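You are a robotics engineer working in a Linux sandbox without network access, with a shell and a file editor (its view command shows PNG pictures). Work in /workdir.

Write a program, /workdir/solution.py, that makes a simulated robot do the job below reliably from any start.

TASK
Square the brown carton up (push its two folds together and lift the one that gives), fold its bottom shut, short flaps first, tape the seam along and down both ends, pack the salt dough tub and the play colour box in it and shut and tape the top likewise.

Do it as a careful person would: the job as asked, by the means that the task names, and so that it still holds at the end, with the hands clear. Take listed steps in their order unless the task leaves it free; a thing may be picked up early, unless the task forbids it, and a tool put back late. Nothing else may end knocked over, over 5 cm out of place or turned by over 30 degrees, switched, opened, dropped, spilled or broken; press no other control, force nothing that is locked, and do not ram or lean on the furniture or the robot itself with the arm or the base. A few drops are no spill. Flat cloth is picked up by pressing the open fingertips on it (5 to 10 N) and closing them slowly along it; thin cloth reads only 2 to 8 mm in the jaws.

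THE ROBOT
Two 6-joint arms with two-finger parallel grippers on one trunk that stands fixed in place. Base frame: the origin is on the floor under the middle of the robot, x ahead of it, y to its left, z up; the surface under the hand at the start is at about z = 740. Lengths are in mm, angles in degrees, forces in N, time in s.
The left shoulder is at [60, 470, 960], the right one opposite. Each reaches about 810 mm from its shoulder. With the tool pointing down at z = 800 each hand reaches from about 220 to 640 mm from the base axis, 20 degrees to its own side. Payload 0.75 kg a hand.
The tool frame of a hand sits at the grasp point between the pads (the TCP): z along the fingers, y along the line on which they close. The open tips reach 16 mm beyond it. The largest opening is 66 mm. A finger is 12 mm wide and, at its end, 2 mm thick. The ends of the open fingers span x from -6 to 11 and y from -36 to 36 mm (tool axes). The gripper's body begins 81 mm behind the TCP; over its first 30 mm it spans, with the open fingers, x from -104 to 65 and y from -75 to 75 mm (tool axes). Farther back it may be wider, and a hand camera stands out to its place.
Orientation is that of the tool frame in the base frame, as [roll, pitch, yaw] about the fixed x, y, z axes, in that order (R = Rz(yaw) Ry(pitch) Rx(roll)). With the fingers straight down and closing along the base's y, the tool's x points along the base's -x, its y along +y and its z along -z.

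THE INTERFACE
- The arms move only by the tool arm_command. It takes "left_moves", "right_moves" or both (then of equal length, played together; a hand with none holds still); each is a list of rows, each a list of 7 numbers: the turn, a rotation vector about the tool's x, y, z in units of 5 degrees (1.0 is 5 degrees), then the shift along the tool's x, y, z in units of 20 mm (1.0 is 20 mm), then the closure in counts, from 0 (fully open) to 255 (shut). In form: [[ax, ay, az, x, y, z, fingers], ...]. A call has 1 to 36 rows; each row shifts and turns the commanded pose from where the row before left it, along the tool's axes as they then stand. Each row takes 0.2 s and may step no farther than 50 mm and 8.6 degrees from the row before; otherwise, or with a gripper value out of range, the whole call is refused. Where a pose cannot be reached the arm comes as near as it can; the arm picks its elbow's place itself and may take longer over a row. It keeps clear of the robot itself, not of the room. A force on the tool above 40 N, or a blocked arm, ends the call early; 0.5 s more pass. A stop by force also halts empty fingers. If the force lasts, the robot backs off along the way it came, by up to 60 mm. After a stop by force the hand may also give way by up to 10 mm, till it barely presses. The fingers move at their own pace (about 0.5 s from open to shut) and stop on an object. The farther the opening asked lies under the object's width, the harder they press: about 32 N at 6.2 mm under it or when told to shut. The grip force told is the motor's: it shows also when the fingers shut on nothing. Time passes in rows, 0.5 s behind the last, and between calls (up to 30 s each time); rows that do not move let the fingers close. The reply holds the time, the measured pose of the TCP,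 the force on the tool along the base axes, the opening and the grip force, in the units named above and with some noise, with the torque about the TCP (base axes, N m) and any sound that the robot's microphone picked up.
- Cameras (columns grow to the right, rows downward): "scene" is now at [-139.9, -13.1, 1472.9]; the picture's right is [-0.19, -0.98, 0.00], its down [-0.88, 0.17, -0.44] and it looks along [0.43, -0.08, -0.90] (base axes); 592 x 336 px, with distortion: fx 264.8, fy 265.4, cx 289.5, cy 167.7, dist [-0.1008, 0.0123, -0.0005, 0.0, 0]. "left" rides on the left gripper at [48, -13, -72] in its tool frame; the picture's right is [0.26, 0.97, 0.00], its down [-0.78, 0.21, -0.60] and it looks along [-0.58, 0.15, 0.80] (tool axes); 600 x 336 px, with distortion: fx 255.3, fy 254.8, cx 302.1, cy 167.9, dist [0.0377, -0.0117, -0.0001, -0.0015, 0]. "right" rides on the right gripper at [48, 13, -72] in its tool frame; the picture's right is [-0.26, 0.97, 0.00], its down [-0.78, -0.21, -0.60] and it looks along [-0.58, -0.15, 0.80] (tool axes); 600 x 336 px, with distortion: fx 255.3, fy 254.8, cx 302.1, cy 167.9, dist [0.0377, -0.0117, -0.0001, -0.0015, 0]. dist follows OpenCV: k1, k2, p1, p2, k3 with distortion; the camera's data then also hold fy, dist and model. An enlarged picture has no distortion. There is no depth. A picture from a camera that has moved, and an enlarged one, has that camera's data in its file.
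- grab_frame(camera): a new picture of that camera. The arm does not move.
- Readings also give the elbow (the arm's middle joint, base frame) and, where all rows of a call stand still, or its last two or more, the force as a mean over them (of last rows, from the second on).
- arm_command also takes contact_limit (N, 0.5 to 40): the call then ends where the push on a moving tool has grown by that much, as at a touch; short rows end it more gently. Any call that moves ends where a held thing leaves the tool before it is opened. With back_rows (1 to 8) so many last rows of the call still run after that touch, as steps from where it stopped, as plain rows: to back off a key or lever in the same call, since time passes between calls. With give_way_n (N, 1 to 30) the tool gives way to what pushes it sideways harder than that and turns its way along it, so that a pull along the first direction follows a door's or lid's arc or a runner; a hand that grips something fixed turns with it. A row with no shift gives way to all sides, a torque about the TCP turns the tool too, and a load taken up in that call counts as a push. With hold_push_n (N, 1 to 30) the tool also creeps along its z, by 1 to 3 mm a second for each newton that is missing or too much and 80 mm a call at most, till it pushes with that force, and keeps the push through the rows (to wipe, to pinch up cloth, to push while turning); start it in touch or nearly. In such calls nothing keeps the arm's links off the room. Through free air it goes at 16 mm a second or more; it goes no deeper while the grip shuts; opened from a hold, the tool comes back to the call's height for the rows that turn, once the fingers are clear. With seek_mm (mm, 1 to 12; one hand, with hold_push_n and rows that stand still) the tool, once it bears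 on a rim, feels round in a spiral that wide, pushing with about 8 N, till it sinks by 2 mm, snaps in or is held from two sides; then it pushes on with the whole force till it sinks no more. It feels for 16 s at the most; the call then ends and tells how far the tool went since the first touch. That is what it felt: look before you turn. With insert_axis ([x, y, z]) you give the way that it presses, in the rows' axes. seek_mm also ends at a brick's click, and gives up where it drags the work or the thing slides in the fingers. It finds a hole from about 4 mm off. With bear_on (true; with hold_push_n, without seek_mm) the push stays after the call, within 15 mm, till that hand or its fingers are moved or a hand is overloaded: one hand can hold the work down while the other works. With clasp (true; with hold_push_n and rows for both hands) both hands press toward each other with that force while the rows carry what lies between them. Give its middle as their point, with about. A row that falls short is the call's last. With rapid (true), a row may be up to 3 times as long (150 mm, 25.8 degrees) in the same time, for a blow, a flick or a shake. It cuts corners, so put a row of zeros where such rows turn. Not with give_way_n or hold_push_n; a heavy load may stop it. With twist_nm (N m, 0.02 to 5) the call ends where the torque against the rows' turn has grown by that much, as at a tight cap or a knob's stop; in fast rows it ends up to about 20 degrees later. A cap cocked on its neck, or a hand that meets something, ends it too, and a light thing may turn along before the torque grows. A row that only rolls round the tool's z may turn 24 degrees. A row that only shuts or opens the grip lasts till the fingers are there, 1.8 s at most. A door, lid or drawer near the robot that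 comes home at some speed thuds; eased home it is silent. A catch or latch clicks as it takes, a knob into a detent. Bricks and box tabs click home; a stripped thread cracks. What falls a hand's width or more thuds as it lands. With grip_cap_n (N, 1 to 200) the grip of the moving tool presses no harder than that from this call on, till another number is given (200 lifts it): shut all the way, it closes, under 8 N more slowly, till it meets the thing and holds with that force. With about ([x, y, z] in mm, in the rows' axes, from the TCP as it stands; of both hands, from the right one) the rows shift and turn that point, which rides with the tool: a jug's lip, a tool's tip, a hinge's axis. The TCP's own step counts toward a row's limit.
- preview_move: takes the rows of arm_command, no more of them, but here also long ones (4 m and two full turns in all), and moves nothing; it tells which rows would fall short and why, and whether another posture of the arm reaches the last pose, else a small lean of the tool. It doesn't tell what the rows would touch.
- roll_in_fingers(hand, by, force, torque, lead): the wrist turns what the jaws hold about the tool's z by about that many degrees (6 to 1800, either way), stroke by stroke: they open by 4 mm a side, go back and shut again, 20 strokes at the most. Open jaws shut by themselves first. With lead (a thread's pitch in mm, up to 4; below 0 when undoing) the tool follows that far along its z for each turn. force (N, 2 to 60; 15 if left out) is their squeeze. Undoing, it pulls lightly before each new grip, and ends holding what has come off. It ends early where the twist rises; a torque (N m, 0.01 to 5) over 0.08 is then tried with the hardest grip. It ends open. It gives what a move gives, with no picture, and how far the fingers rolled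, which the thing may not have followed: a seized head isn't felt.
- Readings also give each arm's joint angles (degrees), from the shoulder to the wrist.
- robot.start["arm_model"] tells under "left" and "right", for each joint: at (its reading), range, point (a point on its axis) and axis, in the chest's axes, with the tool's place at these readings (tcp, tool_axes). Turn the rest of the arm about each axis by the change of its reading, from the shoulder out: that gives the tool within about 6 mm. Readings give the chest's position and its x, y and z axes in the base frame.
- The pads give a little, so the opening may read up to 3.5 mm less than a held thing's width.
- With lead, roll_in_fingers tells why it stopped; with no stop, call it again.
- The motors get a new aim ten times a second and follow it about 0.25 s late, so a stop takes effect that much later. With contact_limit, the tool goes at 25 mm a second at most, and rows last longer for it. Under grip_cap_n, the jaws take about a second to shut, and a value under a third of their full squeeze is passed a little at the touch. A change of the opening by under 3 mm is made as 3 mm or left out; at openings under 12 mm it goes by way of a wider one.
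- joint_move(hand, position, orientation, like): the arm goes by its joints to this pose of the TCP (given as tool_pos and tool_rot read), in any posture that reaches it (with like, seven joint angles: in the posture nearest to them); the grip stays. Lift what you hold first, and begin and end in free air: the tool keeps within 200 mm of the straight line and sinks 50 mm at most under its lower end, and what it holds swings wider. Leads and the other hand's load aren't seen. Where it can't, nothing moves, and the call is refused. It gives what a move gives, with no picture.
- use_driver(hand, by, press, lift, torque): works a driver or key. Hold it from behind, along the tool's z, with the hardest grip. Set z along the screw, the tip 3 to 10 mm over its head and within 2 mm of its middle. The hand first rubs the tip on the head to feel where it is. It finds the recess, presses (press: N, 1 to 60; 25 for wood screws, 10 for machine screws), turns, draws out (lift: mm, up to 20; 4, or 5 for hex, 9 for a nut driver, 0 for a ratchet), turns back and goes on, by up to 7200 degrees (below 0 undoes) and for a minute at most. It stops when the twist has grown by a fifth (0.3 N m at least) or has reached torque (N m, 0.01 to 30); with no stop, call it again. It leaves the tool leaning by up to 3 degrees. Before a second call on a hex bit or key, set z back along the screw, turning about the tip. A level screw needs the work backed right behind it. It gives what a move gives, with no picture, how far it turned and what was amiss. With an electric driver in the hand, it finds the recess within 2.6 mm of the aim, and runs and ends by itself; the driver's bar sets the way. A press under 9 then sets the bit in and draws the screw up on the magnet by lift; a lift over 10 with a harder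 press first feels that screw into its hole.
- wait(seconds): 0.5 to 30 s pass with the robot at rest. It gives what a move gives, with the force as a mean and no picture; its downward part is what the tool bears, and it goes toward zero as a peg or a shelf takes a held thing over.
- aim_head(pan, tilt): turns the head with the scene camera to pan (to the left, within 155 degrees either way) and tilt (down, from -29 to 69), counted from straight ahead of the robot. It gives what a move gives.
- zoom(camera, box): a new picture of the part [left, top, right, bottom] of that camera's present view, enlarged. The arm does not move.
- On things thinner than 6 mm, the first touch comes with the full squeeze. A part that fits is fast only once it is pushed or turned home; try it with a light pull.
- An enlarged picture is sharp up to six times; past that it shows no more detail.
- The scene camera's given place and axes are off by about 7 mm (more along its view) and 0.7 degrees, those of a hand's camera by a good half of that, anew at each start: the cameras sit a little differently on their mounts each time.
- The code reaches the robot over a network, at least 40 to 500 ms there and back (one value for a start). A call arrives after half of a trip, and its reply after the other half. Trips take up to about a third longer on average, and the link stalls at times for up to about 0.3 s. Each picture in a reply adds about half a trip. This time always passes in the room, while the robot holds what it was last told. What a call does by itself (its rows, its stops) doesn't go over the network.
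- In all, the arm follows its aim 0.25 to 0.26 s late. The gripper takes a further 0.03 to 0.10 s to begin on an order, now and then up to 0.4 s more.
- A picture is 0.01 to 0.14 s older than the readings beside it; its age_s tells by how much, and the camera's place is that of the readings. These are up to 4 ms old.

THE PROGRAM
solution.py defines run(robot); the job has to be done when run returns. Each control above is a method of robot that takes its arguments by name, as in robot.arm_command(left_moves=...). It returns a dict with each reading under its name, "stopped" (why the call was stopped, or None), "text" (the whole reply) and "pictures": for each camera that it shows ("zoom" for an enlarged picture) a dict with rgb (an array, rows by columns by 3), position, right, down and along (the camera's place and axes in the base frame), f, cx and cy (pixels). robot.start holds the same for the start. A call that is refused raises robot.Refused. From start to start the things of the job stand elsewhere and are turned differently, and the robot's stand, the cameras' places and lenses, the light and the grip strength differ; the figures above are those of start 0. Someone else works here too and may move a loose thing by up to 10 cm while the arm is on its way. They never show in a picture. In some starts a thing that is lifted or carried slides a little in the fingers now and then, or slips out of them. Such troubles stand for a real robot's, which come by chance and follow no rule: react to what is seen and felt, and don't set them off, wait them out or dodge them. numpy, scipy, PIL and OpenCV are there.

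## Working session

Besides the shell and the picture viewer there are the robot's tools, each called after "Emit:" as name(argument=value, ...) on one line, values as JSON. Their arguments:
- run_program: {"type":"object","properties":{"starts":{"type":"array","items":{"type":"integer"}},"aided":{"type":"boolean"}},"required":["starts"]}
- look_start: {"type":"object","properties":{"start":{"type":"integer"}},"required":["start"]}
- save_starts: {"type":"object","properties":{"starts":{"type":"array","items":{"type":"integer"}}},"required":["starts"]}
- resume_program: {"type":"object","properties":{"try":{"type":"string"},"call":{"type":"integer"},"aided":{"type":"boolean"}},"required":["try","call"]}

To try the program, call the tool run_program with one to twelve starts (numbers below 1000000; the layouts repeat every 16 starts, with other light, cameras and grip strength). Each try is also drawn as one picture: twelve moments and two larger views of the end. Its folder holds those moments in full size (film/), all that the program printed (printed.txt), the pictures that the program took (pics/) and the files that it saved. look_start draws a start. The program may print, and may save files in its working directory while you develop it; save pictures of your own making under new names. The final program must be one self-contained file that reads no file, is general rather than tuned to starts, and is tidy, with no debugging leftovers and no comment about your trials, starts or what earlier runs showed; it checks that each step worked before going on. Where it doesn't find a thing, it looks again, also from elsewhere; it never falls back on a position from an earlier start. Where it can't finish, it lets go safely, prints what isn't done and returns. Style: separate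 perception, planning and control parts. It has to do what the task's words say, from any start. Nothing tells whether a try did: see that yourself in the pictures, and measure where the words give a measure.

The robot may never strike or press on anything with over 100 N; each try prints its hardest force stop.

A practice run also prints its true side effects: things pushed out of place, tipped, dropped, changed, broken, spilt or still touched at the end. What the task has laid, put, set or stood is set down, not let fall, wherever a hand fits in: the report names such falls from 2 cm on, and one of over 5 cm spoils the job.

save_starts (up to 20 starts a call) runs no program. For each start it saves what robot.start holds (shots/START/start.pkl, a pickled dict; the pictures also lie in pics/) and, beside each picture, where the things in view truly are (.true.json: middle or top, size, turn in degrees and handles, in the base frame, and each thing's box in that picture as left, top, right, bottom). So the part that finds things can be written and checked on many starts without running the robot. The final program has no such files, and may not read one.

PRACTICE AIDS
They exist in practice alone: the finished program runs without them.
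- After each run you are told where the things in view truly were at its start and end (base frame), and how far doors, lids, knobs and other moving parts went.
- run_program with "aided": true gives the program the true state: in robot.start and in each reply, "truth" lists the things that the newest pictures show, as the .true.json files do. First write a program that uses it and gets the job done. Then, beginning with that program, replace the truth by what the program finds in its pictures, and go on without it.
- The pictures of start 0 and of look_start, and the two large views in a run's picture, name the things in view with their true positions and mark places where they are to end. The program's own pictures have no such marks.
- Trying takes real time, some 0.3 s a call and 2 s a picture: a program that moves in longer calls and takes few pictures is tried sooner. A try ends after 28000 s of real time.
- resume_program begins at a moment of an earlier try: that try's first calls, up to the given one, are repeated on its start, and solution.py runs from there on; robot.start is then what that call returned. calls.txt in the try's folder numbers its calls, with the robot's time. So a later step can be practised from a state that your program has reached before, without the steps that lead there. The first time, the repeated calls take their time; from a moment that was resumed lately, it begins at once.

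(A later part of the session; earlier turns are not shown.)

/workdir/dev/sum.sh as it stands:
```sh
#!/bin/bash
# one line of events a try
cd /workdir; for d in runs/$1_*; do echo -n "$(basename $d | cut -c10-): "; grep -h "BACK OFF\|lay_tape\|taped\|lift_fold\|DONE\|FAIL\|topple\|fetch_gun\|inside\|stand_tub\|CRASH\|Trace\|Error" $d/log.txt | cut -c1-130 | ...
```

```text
truly, at the start (base frame, mm): brown carton middle [456.0, -76.0, 742.0], turned -106.0 degrees; salt dough tub middle [374.0, 152.0, 771.0], turned -129.0 degrees; brown carton inside top [416.0, -64.0, 813.0], turned -106.0 degrees; play colour box middle [578.0, 174.0, 765.0], turned 20.0 degrees; brown carton back bottom flap middle [336.0, -187.0, 751.0], turned to 0.0 degrees (shut 90.0, open 0.0); brown carton back wall middle [417.0, -210.0, 751.0], turned to 178.0 degrees (shut 90.0, open 0.0); brown carton back top flap middle [497.0, -234.0, 751.0], turned to 0.0 degrees (shut 90.0, open 0.0); brown carton front bottom flap middle [376.0, -53.0, 742.0], turned to 0.0 degrees (shut 90.0, open 0.0); brown carton left bottom flap middle [388.0, -25.0, 748.0], turned to 0.0 degrees (shut 90.0, open 0.0); brown carton left wall middle [465.0, -47.0, 748.0], turned to 2.0 degrees (shut 90.0, open 0.0); noodle die middle [378.0, 400.0, 747.0], turned 90.0 degrees; brown carton front top flap middle [537.0, -99.0, 742.0], turned to 0.0 degrees (shut 90.0, open 0.0); pin cap middle [473.0, 400.0, 749.0], turned 90.0 degrees; brown carton left top flap middle [541.0, -69.0, 748.0], turned to 0.0 degrees (shut 90.0, open 0.0); red tape gun middle [526.0, -353.0, 769.0], turned 10.0 degrees; press piston middle [578.0, 395.0, 777.0], turned 90.0 degrees
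truly, at the end (base frame, mm): brown carton middle [420.0, -74.0, 790.0], turned -48.0 degrees; noodle die middle [378.0, 400.0, 747.0], turned 90.0 degrees; pin cap middle [473.0, 400.0, 749.0], turned 90.0 degrees; brown carton right top flap middle [412.0, -174.0, 834.0], turned to 90.2 degrees (shut 90.0, open 0.0); star die middle [388.0, 490.0, 747.0], turned 90.0 degrees; brown carton back top flap middle [343.0, -150.0, 838.0], turned to 90.2 degrees (shut 90.0, open 0.0); brown carton back wall middle [317.0, -174.0, 790.0], turned to 92.4 degrees (shut 90.0, open 0.0); brown carton right wall middle [437.0, -200.0, 790.0], turned to 87.6 degrees (shut 90.0, open 0.0); lever knob middle [483.0, 490.0, 757.0], turned 90.0 degrees; red tape gun middle [539.0, -353.0, 769.0], turned 5.0 degrees; press piston middle [578.0, 395.0, 777.0], turned 90.0 degrees; brown carton front top flap middle [393.0, -98.0, 838.0], turned to 90.3 degrees (shut 90.0, open 0.0); brown carton left top flap middle [325.0, -74.0, 834.0], turned to 90.0 degrees (shut 90.0, open 0.0); press barrel middle [588.0, 485.0, 775.0], turned 90.0 degrees; brown carton left wall middle [300.0, -49.0, 790.0], turned to 87.6 degrees (shut 90.0, open 0.0); press stand middle [536.0, 615.0, 837.0], turned -90.0 degrees
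truly, parts that move: brown carton back bottom flap turns from 90 (shut) to 0 (open) degrees: 0 at the start, -10.5 to 90.4 on the way, 90 at the end; brown carton back wall turns from 90 (shut) to 0 (open) degrees: 178 at the start, 45 to 178 on the way, 92.4 at the end; brown carton back top flap turns from 90 (shut) to 0 (open) degrees: 0 at the start, -1.3 to 90.3 on the way, 90.2 at the end; brown carton front bottom flap turns from 90 (shut) to 0 (open) degrees: 0 at the start, 0 to 90.4 on the way, 90 at the end; brown carton left bottom flap turns from 90 (shut) to 0 (open) degrees: 0 at the start, -0.4 to 99.3 on the way, 89.7 at the end; brown carton left wall turns from 90 (shut) to 0 (open) degrees: 2 at the start, 2 to 135 on the way, 87.6 at the end; brown carton front top flap turns from 90 (shut) to 0 (open) degrees: 0 at the start, -1.1 to 90.4 on the way, 90.3 at the end; brown carton left top flap turns from 90 (shut) to 0 (open) degrees: 0 at the start, -1.1 to 93.9 on the way, 90 at the end

start 419: the program ran to its end; ended at 1052 s after 662 calls; force stops 0; side effects: none; picture: runs/168_start419/film.png
truly, at the start (base frame, mm): brown carton middle [466.0, -113.0, 742.0], turned -77.0 degrees; salt dough tub middle [433.0, 96.0, 771.0], turned 100.0 degrees; brown carton inside top [425.0, -122.0, 813.0], turned -77.0 degrees; play colour box middle [479.0, 200.0, 765.0], turned 19.0 degrees; brown carton left bottom flap middle [381.0, -102.0, 748.0], turned to 0.0 degrees (shut 90.0, open 0.0); brown carton front bottom flap middle [384.0, -132.0, 742.0], turned to 0.0 degrees (shut 90.0, open 0.0); brown carton left wall middle [459.0, -83.0, 748.0], turned to 2.0 degrees (shut 90.0, open 0.0); brown carton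 back bottom flap middle [416.0, -268.0, 751.0], turned to 0.0 degrees (shut 90.0, open 0.0); brown carton back wall middle [498.0, -249.0, 751.0], turned to 178.0 degrees (shut 90.0, open 0.0); brown carton left top flap middle [537.0, -65.0, 748.0], turned to 0.0 degrees (shut 90.0, open 0.0); noodle die middle [328.0, 350.0, 747.0], turned 90.0 degrees; brown carton front top flap middle [547.0, -94.0, 742.0], turned to 0.0 degrees (shut 90.0, open 0.0); pin cap middle [423.0, 350.0, 749.0], turned 90.0 degrees; brown carton back top flap middle [579.0, -230.0, 751.0], turned to 0.0 degrees (shut 90.0, open 0.0); press piston middle [528.0, 345.0, 777.0], turned 90.0 degrees; star die middle [338.0, 440.0, 747.0], turned 90.0 degrees
truly, at the end (base frame, mm): brown carton middle [393.0, -64.0, 790.0], turned -47.0 degrees; noodle die middle [328.0, 350.0, 747.0], turned 90.0 degrees; pin cap middle [423.0, 350.0, 749.0], turned 90.0 degrees; star die middle [338.0, 440.0, 747.0], turned 90.0 degrees; lever knob middle [433.0, 440.0, 757.0], turned 90.0 degrees; red tape gun middle [462.0, -445.0, 769.0], turned -8.0 degrees; brown carton right top flap middle [386.0, -165.0, 834.0], turned to 90.8 degrees (shut 90.0, open 0.0); press piston middle [528.0, 345.0, 777.0], turned 90.0 degrees; brown carton back top flap middle [317.0, -142.0, 838.0], turned to 90.2 degrees (shut 90.0, open 0.0); brown carton right wall middle [411.0, -190.0, 790.0], turned to 87.5 degrees (shut 90.0, open 0.0); brown carton back wall middle [291.0, -166.0, 790.0], turned to 92.5 degrees (shut 90.0, open 0.0); press barrel middle [538.0, 435.0, 775.0], turned 90.0 degrees; brown carton front top flap middle [366.0, -88.0, 838.0], turned to 90.3 degrees (shut 90.0, open 0.0); press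 stand middle [485.0, 565.0, 837.0], turned -90.0 degrees; brown carton left top flap middle [298.0, -65.0, 834.0], turned to 90.0 degrees (shut 90.0, open 0.0); pivot pin middle [443.0, 695.0, 780.0], turned 90.0 degrees
truly, parts that move: brown carton left bottom flap turns from 90 (shut) to 0 (open) degrees: 0 at the start, -0.5 to 100.1 on the way, 89.7 at the end; brown carton front bottom flap turns from 90 (shut) to 0 (open) degrees: 0 at the start, -3.7 to 90.4 on the way, 90 at the end; brown carton left wall turns from 90 (shut) to 0 (open) degrees: 2 at the start, 2 to 135 on the way, 87.5 at the end; brown carton back bottom flap turns from 90 (shut) to 0 (open) degrees: 0 at the start, -10.7 to 90.4 on the way, 90 at the end; brown carton back wall turns from 90 (shut) to 0 (open) degrees: 178 at the start, 45 to 178 on the way, 92.5 at the end; brown carton left top flap turns from 90 (shut) to 0 (open) degrees: 0 at the start, -0.7 to 96.3 on the way, 90 at the end; brown carton front top flap turns from 90 (shut) to 0 (open) degrees: 0 at the start, -2.3 to 90.4 on the way, 90.3 at the end; brown carton back top flap turns from 90 (shut) to 0 (open) degrees: 0 at the start, -1.6 to 90.4 on the way, 90.2 at the end

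start 420: the program ran to its end; ended at 1004 s after 594 calls; force stops 0; side effects: none; picture: runs/168_start420/film.png
truly, at the start (base frame, mm): brown carton middle [405.0, 51.0, 742.0], turned -97.0 degrees; salt dough tub middle [414.0, 315.0, 771.0], turned 116.0 degrees; brown carton inside top [363.0, 56.0, 813.0], turned -97.0 degrees; play colour box middle [372.0, 217.0, 765.0], turned -7.0 degrees; brown carton back bottom flap middle [304.0, -77.0, 751.0], turned to 0.0 degrees (shut 90.0, open 0.0); brown carton back wall middle [387.0, -88.0, 751.0], turned to 178.0 degrees (shut 90.0, open 0.0); brown carton front bottom flap middle [322.0, 61.0, 742.0], turned to 0.0 degrees (shut 90.0, open 0.0); brown carton left bottom flap middle [330.0, 91.0, 748.0], turned to 0.0 degrees (shut 90.0, open 0.0); brown carton left wall middle [409.0, 81.0, 748.0], turned to 2.0 degrees (shut 90.0, open 0.0); brown carton back top flap middle [471.0, -99.0, 751.0], turned to 0.0 degrees (shut 90.0, open 0.0); brown carton front top flap middle [488.0, 40.0, 742.0], turned to 0.0 degrees (shut 90.0, open 0.0); brown carton left top flap middle [488.0, 70.0, 748.0], turned to 0.0 degrees (shut 90.0, open 0.0); carton leaflet middle [625.0, -40.0, 873.0], turned -101.0 degrees; pin cap middle [373.0, 450.0, 749.0], turned 90.0 degrees; press piston middle [478.0, 445.0, 777.0], turned 90.0 degrees; noodle die middle [278.0, 450.0, 747.0], turned 90.0 degrees
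truly, at the end (base frame, mm): brown carton middle [397.0, -74.0, 790.0], turned -48.0 degrees; pin cap middle [373.0, 450.0, 749.0], turned 90.0 degrees; noodle die middle [278.0, 450.0, 747.0], turned 90.0 degrees; red tape gun middle [463.0, -371.0, 769.0], turned -1.0 degrees; press piston middle [478.0, 445.0, 777.0], turned 90.0 degrees; brown carton right top flap middle [390.0, -174.0, 834.0], turned to 90.0 degrees (shut 90.0, open 0.0); brown carton back top flap middle [321.0, -150.0, 838.0], turned to 90.0 degrees (shut 90.0, open 0.0); brown carton right wall middle [414.0, -199.0, 790.0], turned to 87.8 degrees (shut 90.0, open 0.0); brown carton back wall middle [295.0, -174.0, 790.0], turned to 92.2 degrees (shut 90.0, open 0.0); lever knob middle [383.0, 540.0, 757.0], turned 90.0 degrees; star die middle [288.0, 540.0, 747.0], turned 90.0 degrees; press barrel middle [488.0, 535.0, 775.0], turned 90.0 degrees; brown carton front top flap middle [371.0, -98.0, 838.0], turned to 90.3 degrees (shut 90.0, open 0.0); brown carton left top flap middle [302.0, -74.0, 834.0], turned to 90.0 degrees (shut 90.0, open 0.0); press stand middle [436.0, 665.0, 837.0], turned -90.0 degrees; dough press leaflet middle [697.0, 475.0, 873.0], turned -90.0 degrees
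truly, parts that move: brown carton back bottom flap turns from 90 (shut) to 0 (open) degrees: 0 at the start, -10.8 to 90.4 on the way, 90 at the end; brown carton back wall turns from 90 (shut) to 0 (open) degrees: 178 at the start, 45 to 178 on the way, 92.2 at the end; brown carton front bottom flap turns from 90 (shut) to 0 (open) degrees: 0 at the start, 0 to 90.4 on the way, 90 at the end; brown carton left bottom flap turns from 90 (shut) to 0 (open) degrees: 0 at the start, -0.9 to 99.3 on the way, 89.7 at the end; brown carton left wall turns from 90 (shut) to 0 (open) degrees: 2 at the start, 2 to 135 on the way, 87.8 at the end; brown carton back top flap turns from 90 (shut) to 0 (open) degrees: 0 at the start, -2.2 to 90.3 on the way, 90 at the end; brown carton front top flap turns from 90 (shut) to 0 (open) degrees: 0 at the start, -2.3 to 90.4 on the way, 90.3 at the end; brown carton left top flap turns from 90 (shut) to 0 (open) degrees: 0 at the start, -0.5 to 94.9 on the way, 90 at the end

start 421: the program ran to its end; ended at 1182 s after 615 calls; force stops 0; side effects: none; picture: runs/168_start421/film.png
truly, at the start (base frame, mm): brown carton middle [506.0, -174.0, 742.0], turned -85.0 degrees; salt dough tub middle [336.0, -3.0, 771.0], turned 124.0 degrees; brown carton inside top [464.0, -178.0, 813.0], turned -85.0 degrees; play colour box middle [523.0, 154.0, 765.0], turned -84.0 degrees; brown carton back bottom flap middle [436.0, -321.0, 751.0], turned to 0.0 degrees (shut 90.0, open 0.0); brown carton front bottom flap middle [422.0, -182.0, 742.0], turned to 0.0 degrees (shut 90.0, open 0.0); brown carton left bottom flap middle [423.0, -152.0, 748.0], turned to 0.0 degrees (shut 90.0, open 0.0); brown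 carton left wall middle [503.0, -144.0, 748.0], turned to 2.0 degrees (shut 90.0, open 0.0); brown carton back wall middle [519.0, -313.0, 751.0], turned to 178.0 degrees (shut 90.0, open 0.0); noodle die middle [328.0, 300.0, 747.0], turned 90.0 degrees; pin cap middle [423.0, 300.0, 749.0], turned 90.0 degrees; press piston middle [528.0, 295.0, 777.0], turned 90.0 degrees; brown carton left top flap middle [582.0, -137.0, 748.0], turned to 0.0 degrees (shut 90.0, open 0.0); brown carton back top flap middle [602.0, -306.0, 751.0], turned to 0.0 degrees (shut 90.0, open 0.0); brown carton front top flap middle [589.0, -166.0, 742.0], turned to 0.0 degrees (shut 90.0, open 0.0); red tape gun middle [488.0, -513.0, 769.0], turned -3.0 degrees
truly, at the end (base frame, mm): brown carton middle [397.0, -71.0, 790.0], turned -47.0 degrees; noodle die middle [328.0, 300.0, 747.0], turned 90.0 degrees; star die middle [338.0, 390.0, 747.0], turned 90.0 degrees; lever knob middle [433.0, 390.0, 757.0], turned 90.0 degrees; pin cap middle [423.0, 300.0, 749.0], turned 90.0 degrees; brown carton right top flap middle [390.0, -170.0, 834.0], turned to 90.0 degrees (shut 90.0, open 0.0); brown carton back top flap middle [320.0, -147.0, 838.0], turned to 90.2 degrees (shut 90.0, open 0.0); press piston middle [528.0, 295.0, 777.0], turned 90.0 degrees; brown carton right wall middle [415.0, -196.0, 790.0], turned to 89.0 degrees (shut 90.0, open 0.0); press barrel middle [538.0, 385.0, 775.0], turned 90.0 degrees; red tape gun middle [492.0, -513.0, 769.0], turned 3.0 degrees; brown carton back wall middle [294.0, -172.0, 790.0], turned to 91.0 degrees (shut 90.0, open 0.0); press stand middle [485.0, 515.0, 837.0], turned -90.0 degrees; brown carton front top flap middle [371.0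, -96.0, 838.0], turned to 90.3 degrees (shut 90.0, open 0.0); brown carton left top flap middle [300.0, -73.0, 834.0], turned to 90.0 degrees (shut 90.0, open 0.0); pivot pin middle [443.0, 645.0, 780.0], turned 90.0 degrees
truly, parts that move: brown carton back bottom flap turns from 90 (shut) to 0 (open) degrees: 0 at the start, -11.5 to 90.4 on the way, 90 at the end; brown carton front bottom flap turns from 90 (shut) to 0 (open) degrees: 0 at the start, -1.7 to 90.4 on the way, 90 at the end; brown carton left bottom flap turns from 90 (shut) to 0 (open) degrees: 0 at the start, -0.8 to 97.3 on the way, 89.7 at the end; brown carton left wall turns from 90 (shut) to 0 (open) degrees: 2 at the start, 2 to 135 on the way, 89 at the end; brown carton back wall turns from 90 (shut) to 0 (open) degrees: 178 at the start, 45 to 178 on the way, 91 at the end; brown carton left top flap turns from 90 (shut) to 0 (open) degrees: 0 at the start, -1.1 to 98.4 on the way, 90 at the end; brown carton back top flap turns from 90 (shut) to 0 (open) degrees: 0 at the start, -1 to 90.4 on the way, 90.2 at the end; brown carton front top flap turns from 90 (shut) to 0 (open) degrees: 0 at the start, -2.2 to 90.3 on the way, 90.3 at the end

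start 422: the program ran to its end; ended at 928 s after 595 calls; force stops 0; side effects: none; picture: runs/168_start422/film.png
truly, at the start (base frame, mm): brown carton middle [364.0, 16.0, 742.0], turned -81.0 degrees; salt dough tub middle [613.0, 196.0, 771.0], turned 31.0 degrees; brown carton inside top [323.0, 10.0, 813.0], turned -81.0 degrees; play colour box middle [430.0, 217.0, 765.0], turned 10.0 degrees; brown carton back wall middle [386.0, -122.0, 751.0], turned to 178.0 degrees (shut 90.0, open 0.0); brown carton back bottom flap middle [303.0, -135.0, 751.0], turned to 0.0 degrees (shut 90.0, open 0.0); brown carton left wall middle [360.0, 46.0, 748.0], turned to 2.0 degrees (shut 90.0, open 0.0); brown carton front bottom flap middle [281.0, 3.0, 742.0], turned to 0.0 degrees (shut 90.0, open 0.0); brown carton left bottom flap middle [281.0, 34.0, 748.0], turned to 0.0 degrees (shut 90.0, open 0.0); brown carton back top flap middle [468.0, -110.0, 751.0], turned to 0.0 degrees (shut 90.0, open 0.0); brown carton front top flap middle [447.0, 29.0, 742.0], turned to 0.0 degrees (shut 90.0, open 0.0); brown carton left top flap middle [439.0, 58.0, 748.0], turned to 0.0 degrees (shut 90.0, open 0.0); noodle die middle [378.0, 350.0, 747.0], turned 90.0 degrees; pin cap middle [473.0, 350.0, 749.0], turned 90.0 degrees; star die middle [388.0, 440.0, 747.0], turned 90.0 degrees; press piston middle [578.0, 345.0, 777.0], turned 90.0 degrees
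truly, at the end (base frame, mm): brown carton middle [413.0, -68.0, 790.0], turned -48.0 degrees; noodle die middle [378.0, 350.0, 747.0], turned 90.0 degrees; star die middle [388.0, 440.0, 747.0], turned 90.0 degrees; pin cap middle [473.0, 350.0, 749.0], turned 90.0 degrees; brown carton right top flap middle [404.0, -168.0, 833.0], turned to 91.5 degrees (shut 90.0, open 0.0); brown carton back top flap middle [336.0, -144.0, 838.0], turned to 90.2 degrees (shut 90.0, open 0.0); lever knob middle [483.0, 440.0, 757.0], turned 90.0 degrees; brown carton right wall middle [429.0, -194.0, 790.0], turned to 87.5 degrees (shut 90.0, open 0.0); brown carton back wall middle [310.0, -168.0, 790.0], turned to 92.5 degrees (shut 90.0, open 0.0); red tape gun middle [538.0, -452.0, 769.0], turned -7.0 degrees; press piston middle [578.0, 345.0, 777.0], turned 90.0 degrees; brown carton front top flap middle [386.0, -91.0, 838.0], turned to 90.3 degrees (shut 90.0, open 0.0); press barrel middle [588.0, 435.0, 775.0], turned 90.0 degrees; brown carton left top flap middle [318.0, -67.0, 834.0], turned to 90.0 degrees (shut 90.0, open 0.0); press stand middle [535.0, 565.0, 837.0], turned -90.0 degrees; brown carton left wall middle [293.0, -42.0, 790.0], turned to 87.5 degrees (shut 90.0, open 0.0)
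truly, parts that move: brown carton back wall turns from 90 (shut) to 0 (open) degrees: 178 at the start, 45 to 178 on the way, 92.5 at the end; brown carton back bottom flap turns from 90 (shut) to 0 (open) degrees: 0 at the start, -9.7 to 90.4 on the way, 90 at the end; brown carton left wall turns from 90 (shut) to 0 (open) degrees: 2 at the start, 2 to 135 on the way, 87.5 at the end; brown carton front bottom flap turns from 90 (shut) to 0 (open) degrees: 0 at the start, -1.9 to 90.4 on the way, 90 at the end; brown carton left bottom flap turns from 90 (shut) to 0 (open) degrees: 0 at the start, -0.9 to 91.9 on the way, 89.7 at the end; brown carton back top flap turns from 90 (shut) to 0 (open) degrees: 0 at the start, -2.1 to 90.4 on the way, 90.2 at the end; brown carton front top flap turns from 90 (shut) to 0 (open) degrees: 0 at the start, -1.6 to 90.4 on the way, 90.3 at the end; brown carton left top flap turns from 90 (shut) to 0 (open) degrees: 0 at the start, -1.1 to 91.7 on the way, 90 at the end

start 423: the program ran to its end; ended at 976 s after 611 calls; force stops 0; side effects: none; picture: runs/168_start423/film.png
truly, at the start (base frame, mm): salt dough tub middle [358.0, 200.0, 771.0], turned 104.0 degrees; brown carton inside top [447.0, -22.0, 813.0], turned -114.0 degrees; play colour box middle [471.0, 240.0, 765.0], turned -55.0 degrees; brown carton back bottom flap middle [352.0, -132.0, 751.0], turned to 0.0 degrees (shut 90.0, open 0.0); brown carton back wall middle [428.0, -167.0, 751.0], turned to 178.0 degrees (shut 90.0, open 0.0); brown carton front bottom flap middle [409.0, -5.0, 742.0], turned to 0.0 degrees (shut 90.0, open 0.0); brown carton left bottom flap middle [425.0, 21.0, 748.0], turned to 0.0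 degrees (shut 90.0, open 0.0); brown carton left wall middle [498.0, -12.0, 748.0], turned to 2.0 degrees (shut 90.0, open 0.0); brown carton back top flap middle [505.0, -201.0, 751.0], turned to 0.0 degrees (shut 90.0, open 0.0); brown carton front top flap middle [562.0, -73.0, 742.0], turned to 0.0 degrees (shut 90.0, open 0.0); brown carton left top flap middle [571.0, -44.0, 748.0], turned to 0.0 degrees (shut 90.0, open 0.0); noodle die middle [378.0, 450.0, 747.0], turned 90.0 degrees
truly, at the end (base frame, mm): brown carton middle [417.0, -63.0, 790.0], turned -48.0 degrees; noodle die middle [378.0, 450.0, 747.0], turned 90.0 degrees; brown carton right top flap middle [409.0, -163.0, 834.0], turned to 90.0 degrees (shut 90.0, open 0.0); brown carton back top flap middle [340.0, -140.0, 838.0], turned to 89.9 degrees (shut 90.0, open 0.0); pin cap middle [473.0, 450.0, 749.0], turned 90.0 degrees; brown carton right wall middle [434.0, -189.0, 790.0], turned to 87.8 degrees (shut 90.0, open 0.0); brown carton back wall middle [314.0, -164.0, 790.0], turned to 92.2 degrees (shut 90.0, open 0.0); red tape gun middle [528.0, -358.0, 769.0], turned 20.0 degrees; star die middle [388.0, 540.0, 747.0], turned 90.0 degrees; lever knob middle [483.0, 540.0, 757.0], turned 90.0 degrees; brown carton front top flap middle [390.0, -87.0, 838.0], turned to 90.3 degrees (shut 90.0, open 0.0); press piston middle [578.0, 445.0, 777.0], turned 90.0 degrees; brown carton left top flap middle [322.0, -64.0, 834.0], turned to 90.0 degrees (shut 90.0, open 0.0); press barrel middle [588.0, 535.0, 775.0], turned 90.0 degrees; brown carton left wall middle [297.0, -38.0, 790.0], turned to 87.8 degrees (shut 90.0, open 0.0)
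truly, parts that move: brown carton back bottom flap turns from 90 (shut) to 0 (open) degrees: 0 at the start, -10.3 to 90.3 on the way, 90 at the end; brown carton back wall turns from 90 (shut) to 0 (open) degrees: 178 at the start, 45 to 178 on the way, 92.2 at the end; brown carton front bottom flap turns from 90 (shut) to 0 (open) degrees: 0 at the start, -1.5 to 90.4 on the way, 90 at the end; brown carton left bottom flap turns from 90 (shut) to 0 (open) degrees: 0 at the start, -0.3 to 98.6 on the way, 89.7 at the end; brown carton left wall turns from 90 (shut) to 0 (open) degrees: 2 at the start, 2 to 135 on the way, 87.8 at the end; brown carton back top flap turns from 90 (shut) to 0 (open) degrees: 0 at the start, -1.8 to 90.3 on the way, 89.9 at the end; brown carton front top flap turns from 90 (shut) to 0 (open) degrees: 0 at the start, -2 to 90.3 on the way, 90.3 at the end; brown carton left top flap turns from 90 (shut) to 0 (open) degrees: 0 at the start, -1.2 to 94.6 on the way, 90 at the end
```

```bash
cd /workdir && dev/sum.sh 168 | cut -c1-700; grep -c "carried\|shortfall" runs/168*/log.txt | tr '\n' ' '; grep shortfall runs/168*/log.txt
```

```text
412: 106 LF 2 6.1 -> up;271 LT True;seam 0.387;near 0.455;far 0.33;seam 0.013;in True;in True;553 LT True;seam 0.376;near 0.281;far 0.242;DONE 1027.8;

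413: 151 LF 2 6.1 -> up;318 LT True;seam 0.346;near 0.426;far 0.337;seam 0.011;in True;in True;603 LT True;seam 0.341;near 0.184;far 0.355;DONE 1272.7;

414: 158 LF 2 6.1 -> up;328 LT True;seam 0.366;near 0.482;far 0.335;seam 0.016;in True;in True;627 LT True;seam 0.354;near 0.249;far 0.35;DONE 996.2;

415: 134 LF 2 6.1 -> up;306 LT True;seam 0.315;near 0.377;far 0.478;seam 0.009;in True;in True;596 LT True;seam 0.32;near 0.328;far 0.385;DONE 968.2;

416: 137 LF 2 6.1 -> up;298 LT True;seam 0.351;near 0.332;far 0.339;seam 0.007;in True;in True;615 LT True;seam 0.331;near 0.204;far 0.298;DONE 1056.5;

417: 136 LF 2 6.1 -> up;306 LT True;seam 0.363;near 0.443;far 0.228;seam 0.018;in True;in True;594 LT True;seam 0.342;near 0.188;far 0.21;DONE 1213.8;

418: 65 BACK OFF ('check_hold:1706', ('the salt dough tub is not in the hand',));150 LF 2 6.1 -> NO;204 LF 2 6.9 -> up;373 LT True;seam 0.368;near 0.364;far 0.441;seam 0.014;in True;in True;665 LT True;seam 0.365;near 0.334;far 0.291;DONE 1164.8;

419: 176 LF 2 6.1 -> up;348 LT True;seam 0.356;near 0.601;far 0.529;seam 0.021;in True;in True;641 LT True;seam 0.37;near 0.235;far 0.368;DONE 1052.0;

420: 114 LF 2 6.1 -> up;278 LT True;seam 0.399;near 0.26;far 0.331;seam 0.022;in True;in True;573 LT True;seam 0.396;near 0.178;far 0.233;DONE 1003.8;

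421: 145 LF 2 6.1 -> up;311 LT True;seam 0.351;near 0.479;far 0.512;seam 0.007;in True;in True;594 LT True;seam 0.345;near 0.214;far 0.339;DONE 1181.8;

422: 105 LF 2 6.1 -> up;277 LT True;seam 0.364;near 0.376;far 0.221;seam 0.032;in True;in True;574 LT True;seam 0.361;near 0.3;far 0.247;DONE 927.5;

423: 130 LF 2 6.1 -> up;300 LT True;seam 0.379;near 0.469;far 0.412;seam 0.007;in True;in True;590 LT True;seam 0.358;near 0.356;far 0.308;DONE 975.5;

runs/168_start412/log.txt:4 runs/168_start413/log.txt:4 runs/168_start414/log.txt:4 runs/168_start415/log.txt:4 runs/168_start416/log.txt:6 runs/168_start417/log.txt:4 runs/168_start418/log.txt:4 runs/168_start419/log.txt:4 runs/168_start420/log.txt:4 runs/168_start421/log.txt:4 runs/168_start422/log.txt:4 runs/168_start423/log.txt:4 
```

```bash
cd /workdir && ls && ls bak | tail -8 && cat dev/final.sh && diff -r src bak/src_168 && echo same && ls runs | tail -5
```

```text
__pycache__
bak
dev
pics
runs
shots
solution.py
src
start0
view
src_142
src_143
src_147
src_149
src_153
src_159
src_160
src_168
#!/bin/bash
cd /workdir; cat src/a_base.py src/d_things.py src/c_calibration.py src/e_sight.py $(ls src/f_*.py 2>/dev/null) src/g_plan.py src/b_control.py src/h_job.py src/z_run.py > solution.py; python3 -m pyflakes solution.py; python3 -m py_compile solution.py; wc -l solution.py
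same
168_start419
168_start420
168_start421
168_start422
168_start423
```

```bash
cd /workdir && dev/final.sh; python3 dev/unused.py; awk 'length>120' solution.py | head; grep -n "open(\|truth\|pickle\|imwrite\|np.save\|np.load" solution.py | head; cp solution.py bak/solution_169.py
```

```text
2478 solution.py
def run
def __call__
def __mul__
def __add__
def __sub__
undefined set()
no doc: []
python3.13: No module named pyflakes
```

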